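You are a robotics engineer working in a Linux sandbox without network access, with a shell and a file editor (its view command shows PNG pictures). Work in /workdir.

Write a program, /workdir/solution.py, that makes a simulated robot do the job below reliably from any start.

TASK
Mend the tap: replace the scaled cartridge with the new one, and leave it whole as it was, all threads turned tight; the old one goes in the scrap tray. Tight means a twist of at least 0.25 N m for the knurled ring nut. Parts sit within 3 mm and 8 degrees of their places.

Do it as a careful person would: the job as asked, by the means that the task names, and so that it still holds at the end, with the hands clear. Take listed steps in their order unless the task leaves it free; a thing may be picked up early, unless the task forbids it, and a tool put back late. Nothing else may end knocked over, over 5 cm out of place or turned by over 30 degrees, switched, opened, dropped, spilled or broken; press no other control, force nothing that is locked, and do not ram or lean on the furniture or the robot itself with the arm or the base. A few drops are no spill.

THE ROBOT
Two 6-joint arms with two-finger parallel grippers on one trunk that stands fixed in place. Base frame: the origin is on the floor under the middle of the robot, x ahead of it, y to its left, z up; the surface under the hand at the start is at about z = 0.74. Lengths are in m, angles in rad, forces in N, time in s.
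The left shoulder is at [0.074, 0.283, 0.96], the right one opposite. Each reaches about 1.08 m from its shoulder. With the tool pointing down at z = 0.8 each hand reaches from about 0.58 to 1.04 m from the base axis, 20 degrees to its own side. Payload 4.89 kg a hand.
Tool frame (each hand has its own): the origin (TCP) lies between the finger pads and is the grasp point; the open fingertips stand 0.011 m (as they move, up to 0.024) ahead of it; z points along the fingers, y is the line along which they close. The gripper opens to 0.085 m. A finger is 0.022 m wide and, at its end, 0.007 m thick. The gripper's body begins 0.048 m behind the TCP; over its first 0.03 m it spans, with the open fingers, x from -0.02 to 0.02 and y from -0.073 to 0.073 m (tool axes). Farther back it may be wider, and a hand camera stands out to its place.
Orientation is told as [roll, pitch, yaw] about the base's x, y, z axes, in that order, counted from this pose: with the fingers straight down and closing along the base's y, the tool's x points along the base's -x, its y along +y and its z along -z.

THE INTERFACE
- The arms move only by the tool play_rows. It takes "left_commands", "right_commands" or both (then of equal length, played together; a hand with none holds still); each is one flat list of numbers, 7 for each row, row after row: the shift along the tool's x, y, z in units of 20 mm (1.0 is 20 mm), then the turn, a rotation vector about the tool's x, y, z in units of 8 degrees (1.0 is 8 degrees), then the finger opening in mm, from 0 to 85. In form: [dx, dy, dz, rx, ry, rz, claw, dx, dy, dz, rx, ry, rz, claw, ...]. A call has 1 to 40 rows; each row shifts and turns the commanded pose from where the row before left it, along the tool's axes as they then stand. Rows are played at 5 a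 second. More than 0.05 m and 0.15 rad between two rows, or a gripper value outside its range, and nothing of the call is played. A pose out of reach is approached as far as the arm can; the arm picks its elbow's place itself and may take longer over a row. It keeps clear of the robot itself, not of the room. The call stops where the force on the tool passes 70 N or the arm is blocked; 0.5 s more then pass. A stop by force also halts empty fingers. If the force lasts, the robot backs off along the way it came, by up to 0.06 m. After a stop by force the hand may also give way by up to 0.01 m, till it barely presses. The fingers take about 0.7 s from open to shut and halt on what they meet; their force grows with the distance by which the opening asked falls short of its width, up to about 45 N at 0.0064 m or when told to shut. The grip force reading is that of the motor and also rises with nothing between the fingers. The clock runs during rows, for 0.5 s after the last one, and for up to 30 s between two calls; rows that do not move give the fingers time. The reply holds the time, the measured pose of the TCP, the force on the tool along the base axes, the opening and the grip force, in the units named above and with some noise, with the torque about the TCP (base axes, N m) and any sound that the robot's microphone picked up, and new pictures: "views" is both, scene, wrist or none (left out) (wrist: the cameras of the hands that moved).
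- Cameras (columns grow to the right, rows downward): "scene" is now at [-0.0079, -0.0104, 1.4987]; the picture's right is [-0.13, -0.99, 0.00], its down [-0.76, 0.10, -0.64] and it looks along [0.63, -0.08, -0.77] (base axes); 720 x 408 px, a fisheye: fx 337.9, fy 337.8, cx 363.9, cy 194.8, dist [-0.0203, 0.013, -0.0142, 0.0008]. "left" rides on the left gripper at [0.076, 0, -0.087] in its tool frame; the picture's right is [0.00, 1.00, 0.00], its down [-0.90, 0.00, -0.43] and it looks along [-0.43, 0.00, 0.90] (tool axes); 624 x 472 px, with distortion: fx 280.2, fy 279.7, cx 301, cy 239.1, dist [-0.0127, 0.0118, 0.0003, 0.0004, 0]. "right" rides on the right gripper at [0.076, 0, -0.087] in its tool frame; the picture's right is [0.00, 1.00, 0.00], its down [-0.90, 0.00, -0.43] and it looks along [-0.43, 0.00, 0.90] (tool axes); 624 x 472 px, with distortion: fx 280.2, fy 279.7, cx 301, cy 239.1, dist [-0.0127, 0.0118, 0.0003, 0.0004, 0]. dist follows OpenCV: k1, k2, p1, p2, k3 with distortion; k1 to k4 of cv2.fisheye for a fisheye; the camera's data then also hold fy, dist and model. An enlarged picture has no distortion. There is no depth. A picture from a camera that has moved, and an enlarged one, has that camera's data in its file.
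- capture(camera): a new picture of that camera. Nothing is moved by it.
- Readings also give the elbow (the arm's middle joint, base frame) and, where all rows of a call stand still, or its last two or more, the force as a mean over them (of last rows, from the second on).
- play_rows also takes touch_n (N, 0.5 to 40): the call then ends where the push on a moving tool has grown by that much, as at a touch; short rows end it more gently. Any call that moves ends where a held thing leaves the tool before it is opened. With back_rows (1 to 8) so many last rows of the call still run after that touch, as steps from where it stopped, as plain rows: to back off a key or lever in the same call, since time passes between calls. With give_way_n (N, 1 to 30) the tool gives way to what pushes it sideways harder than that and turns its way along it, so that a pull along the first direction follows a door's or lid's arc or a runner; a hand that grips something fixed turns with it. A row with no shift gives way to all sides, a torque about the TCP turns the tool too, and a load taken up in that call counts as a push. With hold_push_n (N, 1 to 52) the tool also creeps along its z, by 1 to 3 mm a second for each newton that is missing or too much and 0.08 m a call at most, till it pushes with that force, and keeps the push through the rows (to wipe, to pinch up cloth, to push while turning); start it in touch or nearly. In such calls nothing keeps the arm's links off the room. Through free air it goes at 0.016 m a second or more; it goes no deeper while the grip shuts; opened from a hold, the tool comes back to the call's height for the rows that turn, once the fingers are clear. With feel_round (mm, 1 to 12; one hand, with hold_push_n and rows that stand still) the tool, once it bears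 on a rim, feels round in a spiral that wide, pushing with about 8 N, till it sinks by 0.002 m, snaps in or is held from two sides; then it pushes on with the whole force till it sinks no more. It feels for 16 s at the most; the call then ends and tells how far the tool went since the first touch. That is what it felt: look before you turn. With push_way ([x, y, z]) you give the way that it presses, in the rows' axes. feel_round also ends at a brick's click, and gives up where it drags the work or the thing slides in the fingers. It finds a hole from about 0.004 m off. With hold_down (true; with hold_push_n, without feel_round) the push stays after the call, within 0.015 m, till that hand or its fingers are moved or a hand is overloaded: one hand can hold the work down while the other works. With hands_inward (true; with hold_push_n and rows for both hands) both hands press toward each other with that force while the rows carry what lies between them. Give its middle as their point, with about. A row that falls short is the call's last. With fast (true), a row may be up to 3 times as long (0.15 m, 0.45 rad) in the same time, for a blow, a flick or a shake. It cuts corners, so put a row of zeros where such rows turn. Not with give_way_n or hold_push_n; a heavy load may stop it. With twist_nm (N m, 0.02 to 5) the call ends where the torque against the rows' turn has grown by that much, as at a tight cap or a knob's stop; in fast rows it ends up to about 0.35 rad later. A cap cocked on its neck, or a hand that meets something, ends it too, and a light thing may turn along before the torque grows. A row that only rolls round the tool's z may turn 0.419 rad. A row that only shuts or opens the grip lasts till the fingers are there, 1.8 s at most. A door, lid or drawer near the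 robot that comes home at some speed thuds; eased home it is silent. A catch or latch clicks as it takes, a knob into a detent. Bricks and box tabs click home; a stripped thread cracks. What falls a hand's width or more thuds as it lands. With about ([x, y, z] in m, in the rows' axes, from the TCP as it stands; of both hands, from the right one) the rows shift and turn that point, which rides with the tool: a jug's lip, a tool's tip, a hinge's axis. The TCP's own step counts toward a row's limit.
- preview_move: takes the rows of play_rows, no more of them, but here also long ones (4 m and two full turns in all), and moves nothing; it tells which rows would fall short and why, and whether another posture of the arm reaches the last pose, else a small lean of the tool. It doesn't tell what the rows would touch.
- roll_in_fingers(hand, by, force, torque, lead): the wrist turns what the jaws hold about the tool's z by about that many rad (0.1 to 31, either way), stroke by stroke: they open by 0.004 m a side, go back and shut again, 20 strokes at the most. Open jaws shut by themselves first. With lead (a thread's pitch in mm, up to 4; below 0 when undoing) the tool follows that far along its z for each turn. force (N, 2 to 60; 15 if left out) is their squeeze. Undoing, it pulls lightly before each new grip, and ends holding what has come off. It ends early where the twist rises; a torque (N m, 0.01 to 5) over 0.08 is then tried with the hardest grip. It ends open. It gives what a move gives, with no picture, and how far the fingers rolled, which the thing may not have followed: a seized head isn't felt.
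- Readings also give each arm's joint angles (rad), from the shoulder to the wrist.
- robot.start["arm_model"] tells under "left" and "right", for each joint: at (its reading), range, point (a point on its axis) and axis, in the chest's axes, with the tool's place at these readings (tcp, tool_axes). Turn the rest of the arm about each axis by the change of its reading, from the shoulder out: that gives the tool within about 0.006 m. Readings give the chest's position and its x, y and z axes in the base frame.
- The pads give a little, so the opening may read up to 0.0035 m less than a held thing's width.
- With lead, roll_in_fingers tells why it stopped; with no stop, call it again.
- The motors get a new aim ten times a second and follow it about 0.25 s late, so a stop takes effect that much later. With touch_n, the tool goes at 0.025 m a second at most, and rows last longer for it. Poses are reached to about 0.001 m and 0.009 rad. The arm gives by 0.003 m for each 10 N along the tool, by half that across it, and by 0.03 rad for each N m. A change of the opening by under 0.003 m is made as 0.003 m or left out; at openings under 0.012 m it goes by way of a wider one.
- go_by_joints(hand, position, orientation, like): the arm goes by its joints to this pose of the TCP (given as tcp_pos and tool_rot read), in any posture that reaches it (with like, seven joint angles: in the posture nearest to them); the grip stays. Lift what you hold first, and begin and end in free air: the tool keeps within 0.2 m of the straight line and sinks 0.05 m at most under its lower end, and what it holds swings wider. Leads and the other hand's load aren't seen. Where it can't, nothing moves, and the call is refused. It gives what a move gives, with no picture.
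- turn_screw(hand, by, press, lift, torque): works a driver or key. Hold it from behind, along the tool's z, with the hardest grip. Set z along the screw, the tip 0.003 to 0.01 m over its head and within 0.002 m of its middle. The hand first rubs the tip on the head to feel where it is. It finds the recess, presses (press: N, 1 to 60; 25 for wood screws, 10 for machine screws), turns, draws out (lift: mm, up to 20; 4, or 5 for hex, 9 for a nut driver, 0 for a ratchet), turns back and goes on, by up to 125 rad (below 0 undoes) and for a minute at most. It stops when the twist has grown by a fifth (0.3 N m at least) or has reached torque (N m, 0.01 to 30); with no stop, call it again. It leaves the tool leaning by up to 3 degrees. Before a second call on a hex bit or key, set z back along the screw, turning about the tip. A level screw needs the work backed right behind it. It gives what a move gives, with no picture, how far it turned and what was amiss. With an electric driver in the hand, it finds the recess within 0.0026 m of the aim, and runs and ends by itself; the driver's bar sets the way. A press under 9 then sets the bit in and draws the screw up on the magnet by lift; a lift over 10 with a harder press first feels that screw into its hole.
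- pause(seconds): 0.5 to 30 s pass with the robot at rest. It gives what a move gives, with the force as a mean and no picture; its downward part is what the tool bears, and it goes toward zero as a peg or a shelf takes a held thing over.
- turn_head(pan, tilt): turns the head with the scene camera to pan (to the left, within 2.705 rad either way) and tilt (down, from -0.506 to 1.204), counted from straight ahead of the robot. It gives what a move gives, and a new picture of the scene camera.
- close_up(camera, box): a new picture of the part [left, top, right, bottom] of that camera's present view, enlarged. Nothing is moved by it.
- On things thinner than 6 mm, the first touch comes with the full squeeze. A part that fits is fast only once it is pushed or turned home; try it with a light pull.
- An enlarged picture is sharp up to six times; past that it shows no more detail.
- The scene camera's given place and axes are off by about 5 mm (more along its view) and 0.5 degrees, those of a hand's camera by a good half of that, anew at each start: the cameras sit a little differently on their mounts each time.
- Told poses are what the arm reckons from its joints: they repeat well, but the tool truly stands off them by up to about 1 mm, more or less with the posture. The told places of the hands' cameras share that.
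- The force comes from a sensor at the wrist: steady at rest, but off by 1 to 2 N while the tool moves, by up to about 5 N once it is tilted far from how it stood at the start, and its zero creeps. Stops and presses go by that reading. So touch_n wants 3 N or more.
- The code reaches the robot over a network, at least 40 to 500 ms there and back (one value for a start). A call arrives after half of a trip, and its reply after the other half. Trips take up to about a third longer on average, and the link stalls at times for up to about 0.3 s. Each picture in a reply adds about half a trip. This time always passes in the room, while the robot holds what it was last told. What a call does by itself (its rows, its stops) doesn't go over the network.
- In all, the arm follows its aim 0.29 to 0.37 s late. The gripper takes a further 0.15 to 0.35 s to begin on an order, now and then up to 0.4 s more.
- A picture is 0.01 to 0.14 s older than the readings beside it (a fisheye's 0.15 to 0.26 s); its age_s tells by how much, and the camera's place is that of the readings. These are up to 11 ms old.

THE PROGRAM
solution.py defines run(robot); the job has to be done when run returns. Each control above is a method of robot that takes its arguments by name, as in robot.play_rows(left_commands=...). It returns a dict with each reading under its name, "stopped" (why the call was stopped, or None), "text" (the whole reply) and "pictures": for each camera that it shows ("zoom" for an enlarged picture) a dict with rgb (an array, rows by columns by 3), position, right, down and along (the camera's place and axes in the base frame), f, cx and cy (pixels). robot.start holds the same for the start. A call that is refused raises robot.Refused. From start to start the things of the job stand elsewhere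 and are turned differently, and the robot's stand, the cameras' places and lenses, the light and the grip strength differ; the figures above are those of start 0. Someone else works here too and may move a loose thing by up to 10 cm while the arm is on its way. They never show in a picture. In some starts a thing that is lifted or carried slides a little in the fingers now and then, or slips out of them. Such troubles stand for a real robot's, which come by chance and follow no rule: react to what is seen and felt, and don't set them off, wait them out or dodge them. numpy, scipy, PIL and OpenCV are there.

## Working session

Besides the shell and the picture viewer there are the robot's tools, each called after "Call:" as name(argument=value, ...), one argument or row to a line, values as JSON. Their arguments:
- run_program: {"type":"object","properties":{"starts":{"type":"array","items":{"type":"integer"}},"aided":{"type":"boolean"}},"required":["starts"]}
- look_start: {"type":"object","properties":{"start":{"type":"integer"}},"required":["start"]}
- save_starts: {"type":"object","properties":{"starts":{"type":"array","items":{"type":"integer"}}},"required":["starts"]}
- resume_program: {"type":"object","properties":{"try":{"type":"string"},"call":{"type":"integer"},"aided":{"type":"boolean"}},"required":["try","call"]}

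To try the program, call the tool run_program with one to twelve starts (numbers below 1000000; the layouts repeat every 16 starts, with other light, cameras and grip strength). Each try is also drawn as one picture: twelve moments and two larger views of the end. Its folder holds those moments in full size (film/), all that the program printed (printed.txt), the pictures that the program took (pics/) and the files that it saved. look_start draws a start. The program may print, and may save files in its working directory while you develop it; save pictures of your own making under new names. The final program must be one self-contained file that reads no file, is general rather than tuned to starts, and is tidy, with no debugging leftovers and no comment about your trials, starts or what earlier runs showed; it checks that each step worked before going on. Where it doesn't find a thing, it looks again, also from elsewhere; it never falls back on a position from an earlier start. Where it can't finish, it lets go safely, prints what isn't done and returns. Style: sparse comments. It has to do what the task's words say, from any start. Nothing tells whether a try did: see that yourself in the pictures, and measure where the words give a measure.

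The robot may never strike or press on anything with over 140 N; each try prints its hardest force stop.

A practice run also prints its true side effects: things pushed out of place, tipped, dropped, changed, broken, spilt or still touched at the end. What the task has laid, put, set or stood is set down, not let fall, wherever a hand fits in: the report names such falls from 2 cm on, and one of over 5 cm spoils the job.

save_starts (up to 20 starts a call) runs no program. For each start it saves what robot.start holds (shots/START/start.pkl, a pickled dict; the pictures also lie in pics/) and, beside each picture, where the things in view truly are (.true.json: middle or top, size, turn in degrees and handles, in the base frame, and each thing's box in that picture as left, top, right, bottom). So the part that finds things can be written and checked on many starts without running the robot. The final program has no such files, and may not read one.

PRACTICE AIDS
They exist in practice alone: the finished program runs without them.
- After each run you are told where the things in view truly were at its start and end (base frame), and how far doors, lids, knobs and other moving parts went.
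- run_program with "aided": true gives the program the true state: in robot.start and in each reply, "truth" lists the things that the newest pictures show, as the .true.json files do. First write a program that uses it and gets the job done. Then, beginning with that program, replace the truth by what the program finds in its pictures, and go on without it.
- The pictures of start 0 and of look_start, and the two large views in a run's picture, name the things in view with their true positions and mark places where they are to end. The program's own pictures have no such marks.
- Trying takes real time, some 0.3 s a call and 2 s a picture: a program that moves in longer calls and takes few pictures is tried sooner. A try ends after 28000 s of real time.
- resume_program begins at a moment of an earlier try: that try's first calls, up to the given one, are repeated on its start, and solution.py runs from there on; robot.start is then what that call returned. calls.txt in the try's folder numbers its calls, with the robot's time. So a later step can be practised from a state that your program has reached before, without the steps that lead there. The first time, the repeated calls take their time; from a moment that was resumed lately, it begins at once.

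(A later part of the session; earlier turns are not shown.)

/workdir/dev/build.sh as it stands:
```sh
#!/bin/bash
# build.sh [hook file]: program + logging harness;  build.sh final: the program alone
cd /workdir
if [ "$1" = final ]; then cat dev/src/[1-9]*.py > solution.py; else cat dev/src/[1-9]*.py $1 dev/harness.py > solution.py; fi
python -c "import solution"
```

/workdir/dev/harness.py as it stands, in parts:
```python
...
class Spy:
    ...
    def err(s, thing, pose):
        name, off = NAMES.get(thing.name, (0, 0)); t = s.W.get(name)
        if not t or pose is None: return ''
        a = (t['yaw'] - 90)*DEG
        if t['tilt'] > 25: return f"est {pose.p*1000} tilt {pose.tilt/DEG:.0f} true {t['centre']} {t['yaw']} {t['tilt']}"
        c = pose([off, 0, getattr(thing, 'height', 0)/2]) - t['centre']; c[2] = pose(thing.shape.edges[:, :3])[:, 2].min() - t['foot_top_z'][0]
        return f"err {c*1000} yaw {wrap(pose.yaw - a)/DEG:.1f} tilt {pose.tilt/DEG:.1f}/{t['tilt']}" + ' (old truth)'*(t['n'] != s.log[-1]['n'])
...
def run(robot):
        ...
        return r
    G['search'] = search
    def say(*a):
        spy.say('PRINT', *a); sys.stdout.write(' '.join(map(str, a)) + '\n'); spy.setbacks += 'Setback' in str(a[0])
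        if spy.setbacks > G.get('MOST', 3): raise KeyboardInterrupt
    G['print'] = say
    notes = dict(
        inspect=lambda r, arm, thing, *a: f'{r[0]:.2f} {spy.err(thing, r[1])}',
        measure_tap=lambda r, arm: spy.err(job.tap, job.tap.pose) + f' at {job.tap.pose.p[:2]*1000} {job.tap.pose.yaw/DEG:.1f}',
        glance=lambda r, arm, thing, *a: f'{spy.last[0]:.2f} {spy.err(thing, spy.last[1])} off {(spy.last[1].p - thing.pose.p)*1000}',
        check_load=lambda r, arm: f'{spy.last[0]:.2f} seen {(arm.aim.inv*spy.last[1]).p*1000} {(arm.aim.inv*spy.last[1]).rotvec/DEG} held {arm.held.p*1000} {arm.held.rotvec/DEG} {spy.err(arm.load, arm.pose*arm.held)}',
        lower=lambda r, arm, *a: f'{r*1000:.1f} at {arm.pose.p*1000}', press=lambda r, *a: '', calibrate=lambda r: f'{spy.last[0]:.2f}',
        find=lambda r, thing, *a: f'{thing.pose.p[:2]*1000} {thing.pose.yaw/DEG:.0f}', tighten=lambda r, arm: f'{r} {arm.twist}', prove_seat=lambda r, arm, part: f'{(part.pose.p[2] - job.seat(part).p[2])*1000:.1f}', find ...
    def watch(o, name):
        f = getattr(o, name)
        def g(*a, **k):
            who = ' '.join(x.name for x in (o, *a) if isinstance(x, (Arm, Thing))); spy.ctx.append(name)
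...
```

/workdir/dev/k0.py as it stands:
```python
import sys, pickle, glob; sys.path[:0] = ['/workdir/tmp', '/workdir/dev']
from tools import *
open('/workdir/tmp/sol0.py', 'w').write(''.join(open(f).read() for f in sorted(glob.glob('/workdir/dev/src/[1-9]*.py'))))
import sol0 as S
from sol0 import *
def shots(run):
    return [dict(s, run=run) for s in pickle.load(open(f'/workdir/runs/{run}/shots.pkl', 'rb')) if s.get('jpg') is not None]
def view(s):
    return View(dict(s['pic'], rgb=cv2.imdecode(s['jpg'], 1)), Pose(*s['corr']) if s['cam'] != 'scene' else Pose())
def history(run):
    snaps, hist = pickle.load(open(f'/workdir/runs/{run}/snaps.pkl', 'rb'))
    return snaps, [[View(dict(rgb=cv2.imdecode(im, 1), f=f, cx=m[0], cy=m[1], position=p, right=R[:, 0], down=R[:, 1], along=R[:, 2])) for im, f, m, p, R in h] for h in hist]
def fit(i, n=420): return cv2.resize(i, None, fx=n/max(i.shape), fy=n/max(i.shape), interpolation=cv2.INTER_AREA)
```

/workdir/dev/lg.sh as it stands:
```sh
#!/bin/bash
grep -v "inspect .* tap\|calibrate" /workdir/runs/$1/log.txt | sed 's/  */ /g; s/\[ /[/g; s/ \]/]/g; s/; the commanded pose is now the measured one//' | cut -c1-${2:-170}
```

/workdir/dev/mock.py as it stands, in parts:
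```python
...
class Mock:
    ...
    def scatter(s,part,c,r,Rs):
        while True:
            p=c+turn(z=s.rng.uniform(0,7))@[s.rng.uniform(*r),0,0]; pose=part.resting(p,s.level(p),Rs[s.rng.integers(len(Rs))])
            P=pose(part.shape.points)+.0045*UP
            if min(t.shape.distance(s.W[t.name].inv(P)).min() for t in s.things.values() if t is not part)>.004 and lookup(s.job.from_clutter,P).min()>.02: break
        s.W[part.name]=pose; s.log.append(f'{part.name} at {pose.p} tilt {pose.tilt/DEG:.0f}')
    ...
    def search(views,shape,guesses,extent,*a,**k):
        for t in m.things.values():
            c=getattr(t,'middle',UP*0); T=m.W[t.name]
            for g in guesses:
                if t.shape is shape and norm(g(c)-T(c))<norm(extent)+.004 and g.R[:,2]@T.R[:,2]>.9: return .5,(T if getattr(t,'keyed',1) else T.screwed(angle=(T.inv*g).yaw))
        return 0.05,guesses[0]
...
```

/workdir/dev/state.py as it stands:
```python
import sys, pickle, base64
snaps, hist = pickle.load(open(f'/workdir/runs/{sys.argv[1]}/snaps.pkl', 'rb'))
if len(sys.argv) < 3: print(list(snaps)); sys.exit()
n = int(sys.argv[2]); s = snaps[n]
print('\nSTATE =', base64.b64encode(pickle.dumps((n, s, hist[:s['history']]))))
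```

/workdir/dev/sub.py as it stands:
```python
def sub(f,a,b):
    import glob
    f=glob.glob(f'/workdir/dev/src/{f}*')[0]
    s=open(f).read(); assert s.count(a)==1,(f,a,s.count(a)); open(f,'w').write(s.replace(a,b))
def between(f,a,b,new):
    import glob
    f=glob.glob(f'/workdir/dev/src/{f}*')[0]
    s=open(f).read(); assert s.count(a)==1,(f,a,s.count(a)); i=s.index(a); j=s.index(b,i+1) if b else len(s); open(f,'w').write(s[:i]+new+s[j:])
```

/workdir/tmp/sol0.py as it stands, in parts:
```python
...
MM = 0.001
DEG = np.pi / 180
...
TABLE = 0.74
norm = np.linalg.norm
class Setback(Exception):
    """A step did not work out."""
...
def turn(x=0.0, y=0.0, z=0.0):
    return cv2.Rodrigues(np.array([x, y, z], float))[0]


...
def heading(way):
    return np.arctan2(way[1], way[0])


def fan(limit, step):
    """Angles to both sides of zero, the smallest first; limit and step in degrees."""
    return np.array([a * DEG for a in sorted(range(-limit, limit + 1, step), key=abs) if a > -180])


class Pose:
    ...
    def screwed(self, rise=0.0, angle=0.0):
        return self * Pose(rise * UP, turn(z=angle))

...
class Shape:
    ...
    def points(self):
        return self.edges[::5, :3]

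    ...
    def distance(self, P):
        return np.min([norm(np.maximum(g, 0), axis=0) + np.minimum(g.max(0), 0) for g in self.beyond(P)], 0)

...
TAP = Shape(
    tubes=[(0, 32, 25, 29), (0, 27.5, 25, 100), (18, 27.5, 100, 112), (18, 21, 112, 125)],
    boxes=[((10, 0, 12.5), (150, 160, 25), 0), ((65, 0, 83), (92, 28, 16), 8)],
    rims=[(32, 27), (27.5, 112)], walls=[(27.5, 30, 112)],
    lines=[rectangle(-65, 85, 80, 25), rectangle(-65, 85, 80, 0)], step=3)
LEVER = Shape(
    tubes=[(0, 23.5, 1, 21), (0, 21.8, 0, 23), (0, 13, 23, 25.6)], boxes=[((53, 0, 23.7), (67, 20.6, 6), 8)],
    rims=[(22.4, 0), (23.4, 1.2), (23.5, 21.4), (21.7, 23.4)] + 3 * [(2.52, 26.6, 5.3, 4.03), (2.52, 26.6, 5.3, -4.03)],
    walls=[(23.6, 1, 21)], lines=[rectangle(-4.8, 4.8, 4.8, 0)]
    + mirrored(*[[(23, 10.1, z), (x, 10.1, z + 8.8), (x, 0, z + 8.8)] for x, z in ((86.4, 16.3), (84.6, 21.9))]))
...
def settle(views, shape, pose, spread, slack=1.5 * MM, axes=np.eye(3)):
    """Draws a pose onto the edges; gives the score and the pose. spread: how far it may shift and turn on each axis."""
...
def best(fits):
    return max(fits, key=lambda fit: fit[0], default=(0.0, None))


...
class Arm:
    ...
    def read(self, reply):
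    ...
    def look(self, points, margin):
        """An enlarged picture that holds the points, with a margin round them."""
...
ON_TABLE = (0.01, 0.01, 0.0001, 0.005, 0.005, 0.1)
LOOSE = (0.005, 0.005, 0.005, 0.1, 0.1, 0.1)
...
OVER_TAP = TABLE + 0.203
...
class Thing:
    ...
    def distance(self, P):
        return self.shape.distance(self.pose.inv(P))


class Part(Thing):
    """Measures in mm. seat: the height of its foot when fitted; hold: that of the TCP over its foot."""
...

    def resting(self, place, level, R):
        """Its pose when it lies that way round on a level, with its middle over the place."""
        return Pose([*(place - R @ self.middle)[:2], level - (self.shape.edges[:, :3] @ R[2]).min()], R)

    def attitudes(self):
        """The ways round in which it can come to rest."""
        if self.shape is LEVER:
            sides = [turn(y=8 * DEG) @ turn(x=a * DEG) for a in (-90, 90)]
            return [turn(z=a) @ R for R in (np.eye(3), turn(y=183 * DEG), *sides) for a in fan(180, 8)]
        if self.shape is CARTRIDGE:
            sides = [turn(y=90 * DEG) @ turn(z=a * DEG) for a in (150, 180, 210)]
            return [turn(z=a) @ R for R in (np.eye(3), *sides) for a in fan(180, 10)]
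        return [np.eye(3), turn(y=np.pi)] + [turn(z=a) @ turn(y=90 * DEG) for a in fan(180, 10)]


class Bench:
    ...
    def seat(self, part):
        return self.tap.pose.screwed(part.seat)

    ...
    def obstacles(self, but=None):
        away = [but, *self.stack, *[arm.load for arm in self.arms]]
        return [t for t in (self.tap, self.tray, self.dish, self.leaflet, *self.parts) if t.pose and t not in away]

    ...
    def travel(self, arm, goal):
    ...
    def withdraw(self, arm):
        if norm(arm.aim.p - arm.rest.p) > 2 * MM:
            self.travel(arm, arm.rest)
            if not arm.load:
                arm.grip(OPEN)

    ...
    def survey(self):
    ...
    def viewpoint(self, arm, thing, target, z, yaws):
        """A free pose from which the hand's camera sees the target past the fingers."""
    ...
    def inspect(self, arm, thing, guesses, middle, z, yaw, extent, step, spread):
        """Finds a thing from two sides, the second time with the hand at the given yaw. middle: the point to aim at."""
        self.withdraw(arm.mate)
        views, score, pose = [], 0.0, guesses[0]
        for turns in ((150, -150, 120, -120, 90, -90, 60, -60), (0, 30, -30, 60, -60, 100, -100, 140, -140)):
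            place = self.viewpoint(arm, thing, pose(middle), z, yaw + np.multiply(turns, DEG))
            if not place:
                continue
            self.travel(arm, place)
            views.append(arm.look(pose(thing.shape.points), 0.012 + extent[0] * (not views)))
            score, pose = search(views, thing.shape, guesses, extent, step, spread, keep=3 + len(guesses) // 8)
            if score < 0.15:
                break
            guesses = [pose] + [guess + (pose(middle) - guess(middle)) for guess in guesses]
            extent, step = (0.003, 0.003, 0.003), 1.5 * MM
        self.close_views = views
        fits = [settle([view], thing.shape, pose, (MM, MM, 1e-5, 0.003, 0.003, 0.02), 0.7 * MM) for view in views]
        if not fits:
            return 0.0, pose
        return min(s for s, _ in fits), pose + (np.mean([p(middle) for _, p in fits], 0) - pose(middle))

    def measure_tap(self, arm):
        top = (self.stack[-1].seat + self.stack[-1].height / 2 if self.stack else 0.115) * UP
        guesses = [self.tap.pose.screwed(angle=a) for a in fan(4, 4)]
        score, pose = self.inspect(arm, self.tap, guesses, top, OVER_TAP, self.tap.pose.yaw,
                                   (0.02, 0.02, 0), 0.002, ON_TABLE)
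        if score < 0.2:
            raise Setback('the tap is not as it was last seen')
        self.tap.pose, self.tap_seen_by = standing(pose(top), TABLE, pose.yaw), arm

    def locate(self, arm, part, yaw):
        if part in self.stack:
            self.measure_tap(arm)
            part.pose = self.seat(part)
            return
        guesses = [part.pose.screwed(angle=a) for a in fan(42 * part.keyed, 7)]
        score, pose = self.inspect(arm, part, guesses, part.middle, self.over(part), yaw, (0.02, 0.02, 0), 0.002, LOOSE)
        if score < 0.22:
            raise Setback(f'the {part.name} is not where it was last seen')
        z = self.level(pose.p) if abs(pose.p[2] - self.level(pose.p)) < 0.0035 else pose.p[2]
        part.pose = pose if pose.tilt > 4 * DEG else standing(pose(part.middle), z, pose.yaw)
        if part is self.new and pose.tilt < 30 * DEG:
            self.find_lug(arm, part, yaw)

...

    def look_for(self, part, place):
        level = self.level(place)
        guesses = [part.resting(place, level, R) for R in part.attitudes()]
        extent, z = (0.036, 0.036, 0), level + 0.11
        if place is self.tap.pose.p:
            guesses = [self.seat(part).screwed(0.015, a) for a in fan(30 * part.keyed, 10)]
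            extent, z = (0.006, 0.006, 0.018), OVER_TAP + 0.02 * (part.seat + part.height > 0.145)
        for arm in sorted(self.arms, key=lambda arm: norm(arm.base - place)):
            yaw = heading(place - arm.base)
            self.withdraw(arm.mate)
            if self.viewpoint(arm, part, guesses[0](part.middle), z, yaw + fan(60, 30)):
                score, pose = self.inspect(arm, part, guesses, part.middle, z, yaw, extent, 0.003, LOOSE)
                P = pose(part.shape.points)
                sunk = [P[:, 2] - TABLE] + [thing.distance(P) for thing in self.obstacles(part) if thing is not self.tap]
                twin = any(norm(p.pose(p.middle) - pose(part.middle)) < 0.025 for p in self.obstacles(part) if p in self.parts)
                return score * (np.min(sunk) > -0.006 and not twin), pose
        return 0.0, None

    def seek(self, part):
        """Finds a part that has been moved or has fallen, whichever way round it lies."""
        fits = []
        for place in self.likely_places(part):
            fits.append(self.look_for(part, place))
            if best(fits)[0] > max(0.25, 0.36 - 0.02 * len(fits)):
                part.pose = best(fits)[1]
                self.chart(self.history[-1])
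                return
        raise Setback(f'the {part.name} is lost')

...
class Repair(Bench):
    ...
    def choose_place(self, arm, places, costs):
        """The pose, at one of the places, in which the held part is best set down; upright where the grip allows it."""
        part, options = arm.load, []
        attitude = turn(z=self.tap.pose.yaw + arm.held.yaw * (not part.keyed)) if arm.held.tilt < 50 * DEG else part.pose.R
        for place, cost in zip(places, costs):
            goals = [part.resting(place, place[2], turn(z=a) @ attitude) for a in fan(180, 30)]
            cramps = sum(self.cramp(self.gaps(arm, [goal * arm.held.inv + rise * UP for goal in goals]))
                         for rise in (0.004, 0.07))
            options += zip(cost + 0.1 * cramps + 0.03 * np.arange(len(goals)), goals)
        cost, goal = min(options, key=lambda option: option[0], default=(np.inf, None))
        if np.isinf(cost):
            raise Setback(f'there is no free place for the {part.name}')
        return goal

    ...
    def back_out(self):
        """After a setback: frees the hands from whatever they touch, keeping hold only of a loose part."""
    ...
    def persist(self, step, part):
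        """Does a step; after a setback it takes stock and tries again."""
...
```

View /workdir/tmp/m.png

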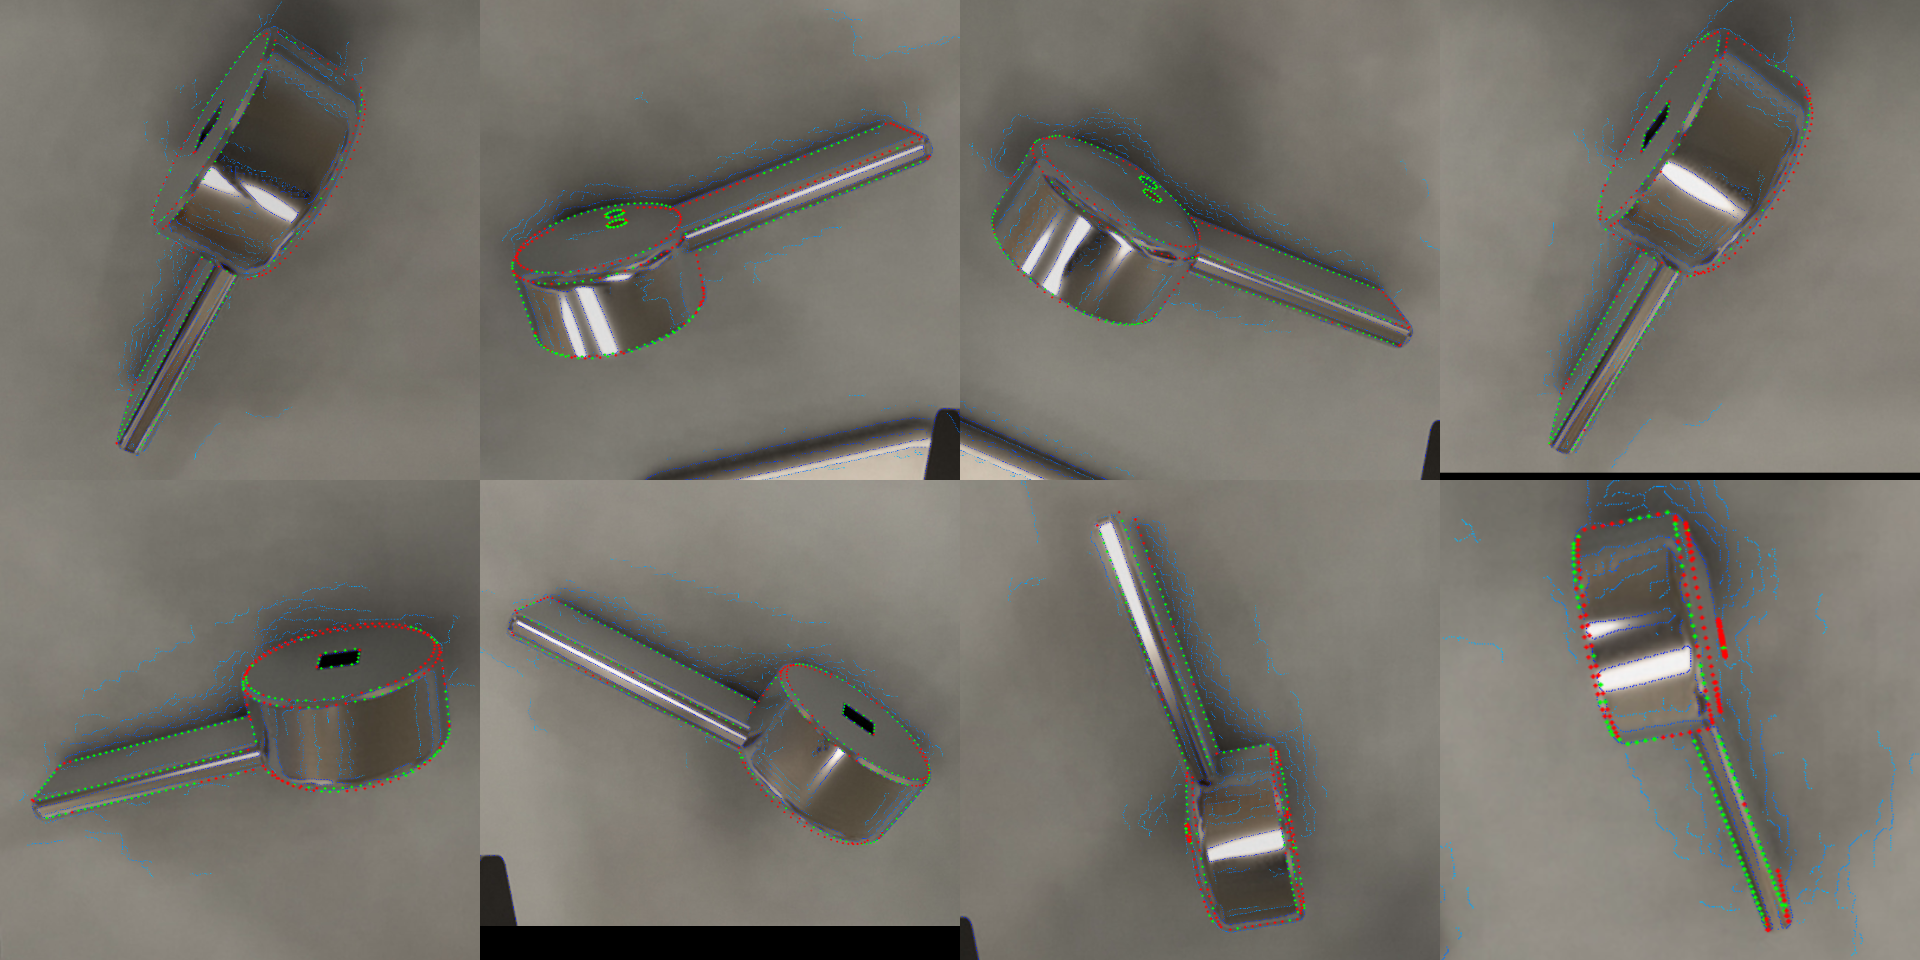

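```bash
cd /workdir && PYTHONPATH=dev python - <<'E'
from sub import *
sub(4, "sides = [turn(y=8 * DEG)", "sides = [turn(y=9.5 * DEG)")
sub(4, """            score, pose = search(views, thing.shape, guesses, extent, step, spread, keep=3 + len(guesses) // 8)
""", """            score, pose = search(views, thing.shape, guesses, extent, step, spread if views[1:] else ON_TABLE)
""")
between(4, """    def look_for(""", """    def seek(""", """    def fit_near(self, views, part, place):
        \"\"\"The best fit of a loose part near a place, whichever way round it lies; at the tap's own place, on top of it.\"\"\"
        if place is self.tap.pose.p:
            guesses = [self.seat(part).screwed(0.015, a) for a in fan(180 * part.keyed, 10)]
            return search(views, part.shape, guesses, (0.009, 0.009, 0.021), 0.003, LOOSE, keep=8)
        guesses = [part.resting(place, self.level(place), R, part.shape.points.mean(0)) for R in part.attitudes()]
        return search(views, part.shape, guesses, (0.042, 0.042, 0), 0.003, LOOSE if views[1:] else ON_TABLE, keep=16)

    def look_for(self, part, place):
        \"\"\"Looks at a place from three sides; gives the score and the pose of the part's best fit.\"\"\"
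        perched = place is self.tap.pose.p
        height = part.seat + 0.025 if perched else self.level(place) - TABLE + 0.02
        z = max(TABLE + height + 0.08, OVER_TAP * perched)
        views, score, pose = [], 0.0, None
        for arm, a in product(sorted(self.arms, key=lambda arm: norm(arm.base - place)), fan(120, 120)):
            target = np.r_[place[:2], TABLE + height]
            if views and not a:
                break
            self.withdraw(arm.mate)
            spot = self.viewpoint(arm, part, target, z, heading(place - arm.base) + a + fan(60, 20))
            if spot:
                self.travel(arm, spot)
                views.append(arm.look([target], 0.055 + norm(np.ptp(part.shape.points, axis=0)) / 3))
                score, pose = self.fit_near(views, part, place)
                if score < 0.13:
                    break
                place = place if perched else pose(part.shape.points).mean(0)
        return score * (score > 0.13 and self.has_room(part, pose)), pose

    def has_room(self, part, pose):
        P, others = pose(part.shape.points), self.obstacles(part)[1:]
        twin = any(norm(p.pose(p.middle) - pose(part.middle)) < 0.025 for p in others if p in self.parts)
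        return not twin and np.min([P[:, 2] - TABLE] + [thing.distance(P) for thing in others]) > -0.006

""")
sub(4, """    def resting(self, place, level, R):
        \"\"\"Its pose when it lies that way round on a level, with its middle over the place.\"\"\"
        return Pose([*(place - R @ self.middle)[:2],""", """    def resting(self, place, level, R, middle):
        \"\"\"Its pose when it lies that way round on a level, with this middle over the place.\"\"\"
        return Pose([*(place - R @ middle)[:2],""")
sub(5, "part.resting(place, place[2], turn(z=a) @ attitude)", "part.resting(place, place[2], turn(z=a) @ attitude, part.middle)")
E
sed -i 's/pose=part.resting(p,s.level(p),Rs\[s.rng.integers(len(Rs))\])/pose=part.resting(p,s.level(p),Rs[s.rng.integers(len(Rs))],part.middle)/' dev/mock.py
cat > dev/k5.py <<'E'
import sys,time; sys.path.insert(0,'/workdir/dev')
from k0 import *
L=shots('032_start39'); V=[view(s) for s in L]
p=Pose(*L[3]['fits'][-1][1:]); sc,p=settle(V,LEVER,p,LOOSE)
class B(Bench):
    def __init__(s): s.tap=Thing('t',TAP); s.tap.pose=Pose()
    def level(s,p): return TABLE
b=B(); part=Part('lever', LEVER, 47.5, 26.5, 150, 23.2); rng=np.random.default_rng(0)
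for k in range(14):
    base=4 if k<7 else 11; vs=[V[base+(k+j)%7] for j in (0,2,5)]
    place=p([rng.uniform(-15,85),0,15])+rng.normal(0,.01,3)*1 if 0 else p(np.array([rng.uniform(-15,85),0,15])*MM)+rng.normal(0,.012,3); o=[]; t=time.time()
    for n in (1,2,3):
        s,q=b.fit_near(vs[:n],part,place); place=q(LEVER.points).mean(0); o.append(f'{s:.2f}/{norm(q.p-p.p)*1000:.0f}mm/{norm((p.inv*q).rotvec)/DEG:.0f}')
    print(k,o,round(time.time()-t,1))
E
python dev/k5.py
```

```text
0 ['0.34/0mm/0', '0.32/1mm/1', '0.31/0mm/1'] 5.9
1 ['0.35/0mm/2', '0.38/0mm/1', '0.31/0mm/2'] 5.5
2 ['0.27/1mm/1', '0.25/1mm/4', '0.29/1mm/2'] 5.2
3 ['0.20/3mm/3', '0.34/1mm/1', '0.37/0mm/1'] 4.9
4 ['0.33/0mm/0', '0.29/2mm/4', '0.27/0mm/1'] 5.2
5 ['0.32/0mm/1', '0.35/1mm/2', '0.31/0mm/1'] 5.2
6 ['0.28/0mm/1', '0.30/2mm/6', '0.32/0mm/2'] 5.0
7 ['0.21/3mm/1', '0.20/6mm/9', '0.26/1mm/2'] 5.1
8 ['0.22/5mm/1', '0.27/1mm/4', '0.25/0mm/3'] 4.8
9 ['0.30/14mm/1', '0.24/1mm/1', '0.26/0mm/1'] 5.0
10 ['0.30/0mm/0', '0.30/2mm/3', '0.28/0mm/1'] 5.0
11 ['0.27/0mm/0', '0.24/5mm/7', '0.17/3mm/5'] 4.7
12 ['0.28/0mm/1', '0.30/2mm/2', '0.26/1mm/2'] 5.3
13 ['0.15/46mm/180', '0.28/1mm/3', '0.25/0mm/2'] 5.1
```

```bash
cd /workdir && PYTHONPATH=dev python - <<'E'
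from sub import *
between(4, """        if place is self.tap.pose.p:
            guesses = [self.seat(part).screwed(0.015""", """    def look_for""", """        guesses = [part.resting(place, self.level(place), R, part.shape.points.mean(0)) for R in part.attitudes()]
        extent, spread = (0.042, 0.042, 0), LOOSE if views[1:] else ON_TABLE
        if place is self.tap.pose.p:
            guesses = [self.seat(part).screwed(0.015, a) for a in fan(180 * part.keyed, 10)]
            extent, spread = (0.009, 0.009, 0.021), LOOSE
        score, pose = search(views, part.shape, guesses, extent, 0.003, spread, keep=16)
        return best([(score, pose), search(views, part.shape, [pose], [0.0045] * 3, 1.5 * MM, LOOSE)])

""")
sub(4, "max(0.25, 0.36 - 0.02 * len(fits))", "max(0.2, 0.3 - 0.02 * len(fits))")
sub(4, """        if score < 0.22:
            raise Setback(f'the {part.name} is not where""", """        if score < 0.2:
            raise Setback(f'the {part.name} is not where""")
E
python dev/k5.py
python - <<'E'
s=open('/workdir/dev/harness.py').read()
s=s.replace("        measure_tap=lambda","        look_for=lambda r, part, place: f'{np.round(place[:2]*1000)} {r[0]:.2f} ({spy.last[0]:.2f}) {spy.err(part, r[1])}',\n        choose_grip=lambda r, *a: f'{r[0].name} {r[1].p*1000} yaw {r[1].yaw/DEG:.0f} tilt {r[1].tilt/DEG:.0f} {r[3]}' , hand_over=lambda r, *a: r.name,\n        measure_tap=lambda")
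open('/workdir/dev/harness.py','w').write(s)
E
python dev/state.py 030_start39 430 > tmp/hook.py; cat >> tmp/hook.py <<'E'
def HOOK(job, spy):
    def go():
        job.back_out(); job.survey(); job.seek(job.lever); job.persist(job.fit, job.lever)
    return go
E
dev/build.sh tmp/hook.py
```

```text
0 ['0.35/0mm/2', '0.33/2mm/3', '0.32/0mm/0'] 6.0
1 ['0.43/1mm/2', '0.38/0mm/1', '0.34/0mm/1'] 6.1
2 ['0.32/5mm/3', '0.32/1mm/1', '0.31/0mm/1'] 5.5
3 ['0.26/4mm/7', '0.36/1mm/1', '0.37/0mm/1'] 5.6
4 ['0.34/0mm/1', '0.29/2mm/4', '0.31/1mm/1'] 5.4
5 ['0.37/2mm/1', '0.35/1mm/2', '0.34/0mm/0'] 5.3
6 ['0.33/4mm/1', '0.36/0mm/2', '0.34/0mm/0'] 5.2
7 ['0.32/1mm/4', '0.28/0mm/3', '0.27/2mm/2'] 5.9
8 ['0.34/0mm/2', '0.31/0mm/1', '0.28/0mm/2'] 5.6
9 ['0.30/14mm/1', '0.25/1mm/4', '0.26/0mm/1'] 4.9
10 ['0.32/4mm/2', '0.30/2mm/4', '0.28/0mm/1'] 4.8
11 ['0.29/3mm/4', '0.23/5mm/4', '0.24/1mm/3'] 4.5
12 ['0.31/2mm/3', '0.30/1mm/2', '0.27/0mm/1'] 4.7
13 ['0.15/46mm/180', '0.28/1mm/3', '0.26/0mm/2'] 4.3
```

Call:
resume_program(
  try="030_start39",
  call=430,
  aided=true,
)

```text
start 39: the program ran to its end; ended at 1153 s after 112 calls; force stops 0; side effects: none; picture: runs/033_start39/film.png
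truly, at the start (base frame, m): mixer tap middle [0.839, 0.009, 0.802], turned 80.0 degrees; new cartridge middle [0.803, 0.233, 0.776], turned 61.0 degrees; chrome dome middle [0.816, 0.013, 0.871], turned 80.0 degrees; tap lever middle [0.847, 0.007, 0.906], turned 80.0 degrees; tap scrap top [0.754, -0.22, 0.744], turned 80.0 degrees; leaflet middle [0.547, 0.311, 0.873], turned 91.0 degrees; small teal t-shirt middle [0.547, -0.121, 0.777], its own corners (two of the hem, then the upper outer ends) [[0.477, -0.122, 0.742], [0.531, -0.123, 0.741], [0.574, -0.216, 0.741], [0.487, -0.04, 0.745]], the middle of its top edge [0.638, -0.128, 0.741], 20% lying open; white spares dish middle [0.802, 0.234, 0.746], turned 61.0 degrees; scrap tray middle [0.754, -0.22, 0.754], turned 80.0 degrees
truly, at the end (base frame, m): mixer tap middle [0.839, 0.009, 0.802], turned 80.0 degrees; chrome dome middle [0.816, 0.013, 0.871], turned 80.0 degrees; tap lever middle [0.847, 0.007, 0.906], turned 79.0 degrees; scaled cartridge middle [0.736, -0.187, 0.776], turned 27.0 degrees; tap scrap top [0.754, -0.22, 0.744], turned 80.0 degrees; leaflet middle [0.547, 0.311, 0.873], turned 91.0 degrees
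```

```bash
cd /workdir && R=$(ls runs | tail -1); dev/lg.sh $R 200
```

```text
[439 920s] == seek lever
[439 920s] likely_places lever [(0.82, 0.37), (0.88, 0.36), (0.75, 0.4), (0.69, 0.41), (0.8, 0.24), (0.79, 0.08), (0.86, 0.07), (0.75, 0.03), (0.73, 0.13), (0.88, 0.0), (0.82, 0.01), (0.77, -0.04), (0
[447 946s] look_for lever [820. 365.] 0.14 (0.14) est [719.2 248.7 759.9] tilt 90 true [0.715, 0.403, 0.753] 76.0 177 
[450 956s] look_for lever [880. 360.] 0.00 (0.02) est [816.1 307. 764.1] tilt 90 true [0.715, 0.403, 0.753] 76.0 177 
[459 977s] look_for lever [750. 395.] 0.38 (0.38) est [745.5 395.4 767.1] tilt 177 true [0.715, 0.403, 0.753] 76.0 177 
[459 977s] == fit lever
[459 977s] choose_grip lever left [745.4 395.4 765.6] yaw -14 tilt 3 0.02 
[459 977s] choose_grip lever left [745.4 395.4 765.6] yaw -14 tilt 3 0.02 
[465 990s] inspect left lever 0.37 est [745.7 395. 767.4] tilt 176 true [0.715, 0.403, 0.753] 76.0 177 
[465 990s] choose_grip lever left [745.7 395.1 765.9] yaw -14 tilt 4 0.02 
[470 1002s] == hand_over left
[471 1002s] check_load left 0.40 seen [-0.9 0.3 1.3] [0.6 -179.5 0.2] held [0. 0. 1.5] [0. -180. 0.] est [745.9 394.7 833.] tilt 176 true [0.714, 0.403, 0.819] 76.0 177 
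[476 1013s] check_load left 0.43 seen [-1.6 0.4 1.4] [0.2 177.5 -0.2] held [0. 0. 1.5] [0. -180. 0.] est [582.7 42.6 1114.8] tilt 90 true [0.57, 0.03, 1.148] 137.0 91 
[485 1035s] hand_over left right 
[488 1042s] check_load right 0.51 seen [-54.1 -0.2 -32.8] [0.1 -3. -0.3] held [-55. 0. -32.] [0. 0. 0.] err [-1.1 -0.5 -1.1] yaw -0.4 tilt 0.2/2 
[491 1050s] lower right -3.8 at [615.1 -384.9 768.2] 
[494 1053s] glance right lever 0.46 err [-1.3 -0.6 -0.1] yaw -1.5 tilt 0.2/0 off [-0.2 0.6 -0.] 
[494 1053s] choose_grip lever right [560. -375. 763.2] yaw -10 tilt 0 0.02 
[500 1067s] inspect right lever 0.37 err [-0.7 -0.2 -2.] yaw -0.3 tilt 0.7/0 
[500 1067s] choose_grip lever right [560.3 -374.6 763.2] yaw -10 tilt 0 0.02 
[504 1077s] == offer right lever
[511 1097s] measure_tap right err [0.1 -1.2 0.] yaw -0.7 tilt 0.0/0 at [816.5 12.1] -10.7 
[514 1102s] check_load right 0.51 seen [-3.2 -0.5 -23.9] [0.2 7.3 -0.6] held [-2.9 -0.1 -23.5] [0.2 7.3 -0.6] err [-1.5 -1.4 8.3] yaw -0.5 tilt 7.2/7 
[516 1107s] lower right 1.4 at [815.8 12.1 915.1] 
[518 1111s] press right z 0.9148 F 19.7
[526 1124s] press right z 0.9410 F 25.5
[527 1126s] ! {'heard': 'snap'}
[528 1127s] press right z 0.9399 F 41.5
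[530 1130s] prove_seat right lever 0.0 
[536 1144s] measure_tap right err [0.1 -1.3 0.] yaw -0.7 tilt 0.0/0 at [816.5 12.] -10.7 
[542 1151s] find scrap tray [754. -210.2] 77 
[542 1151s] END cpu 25
```

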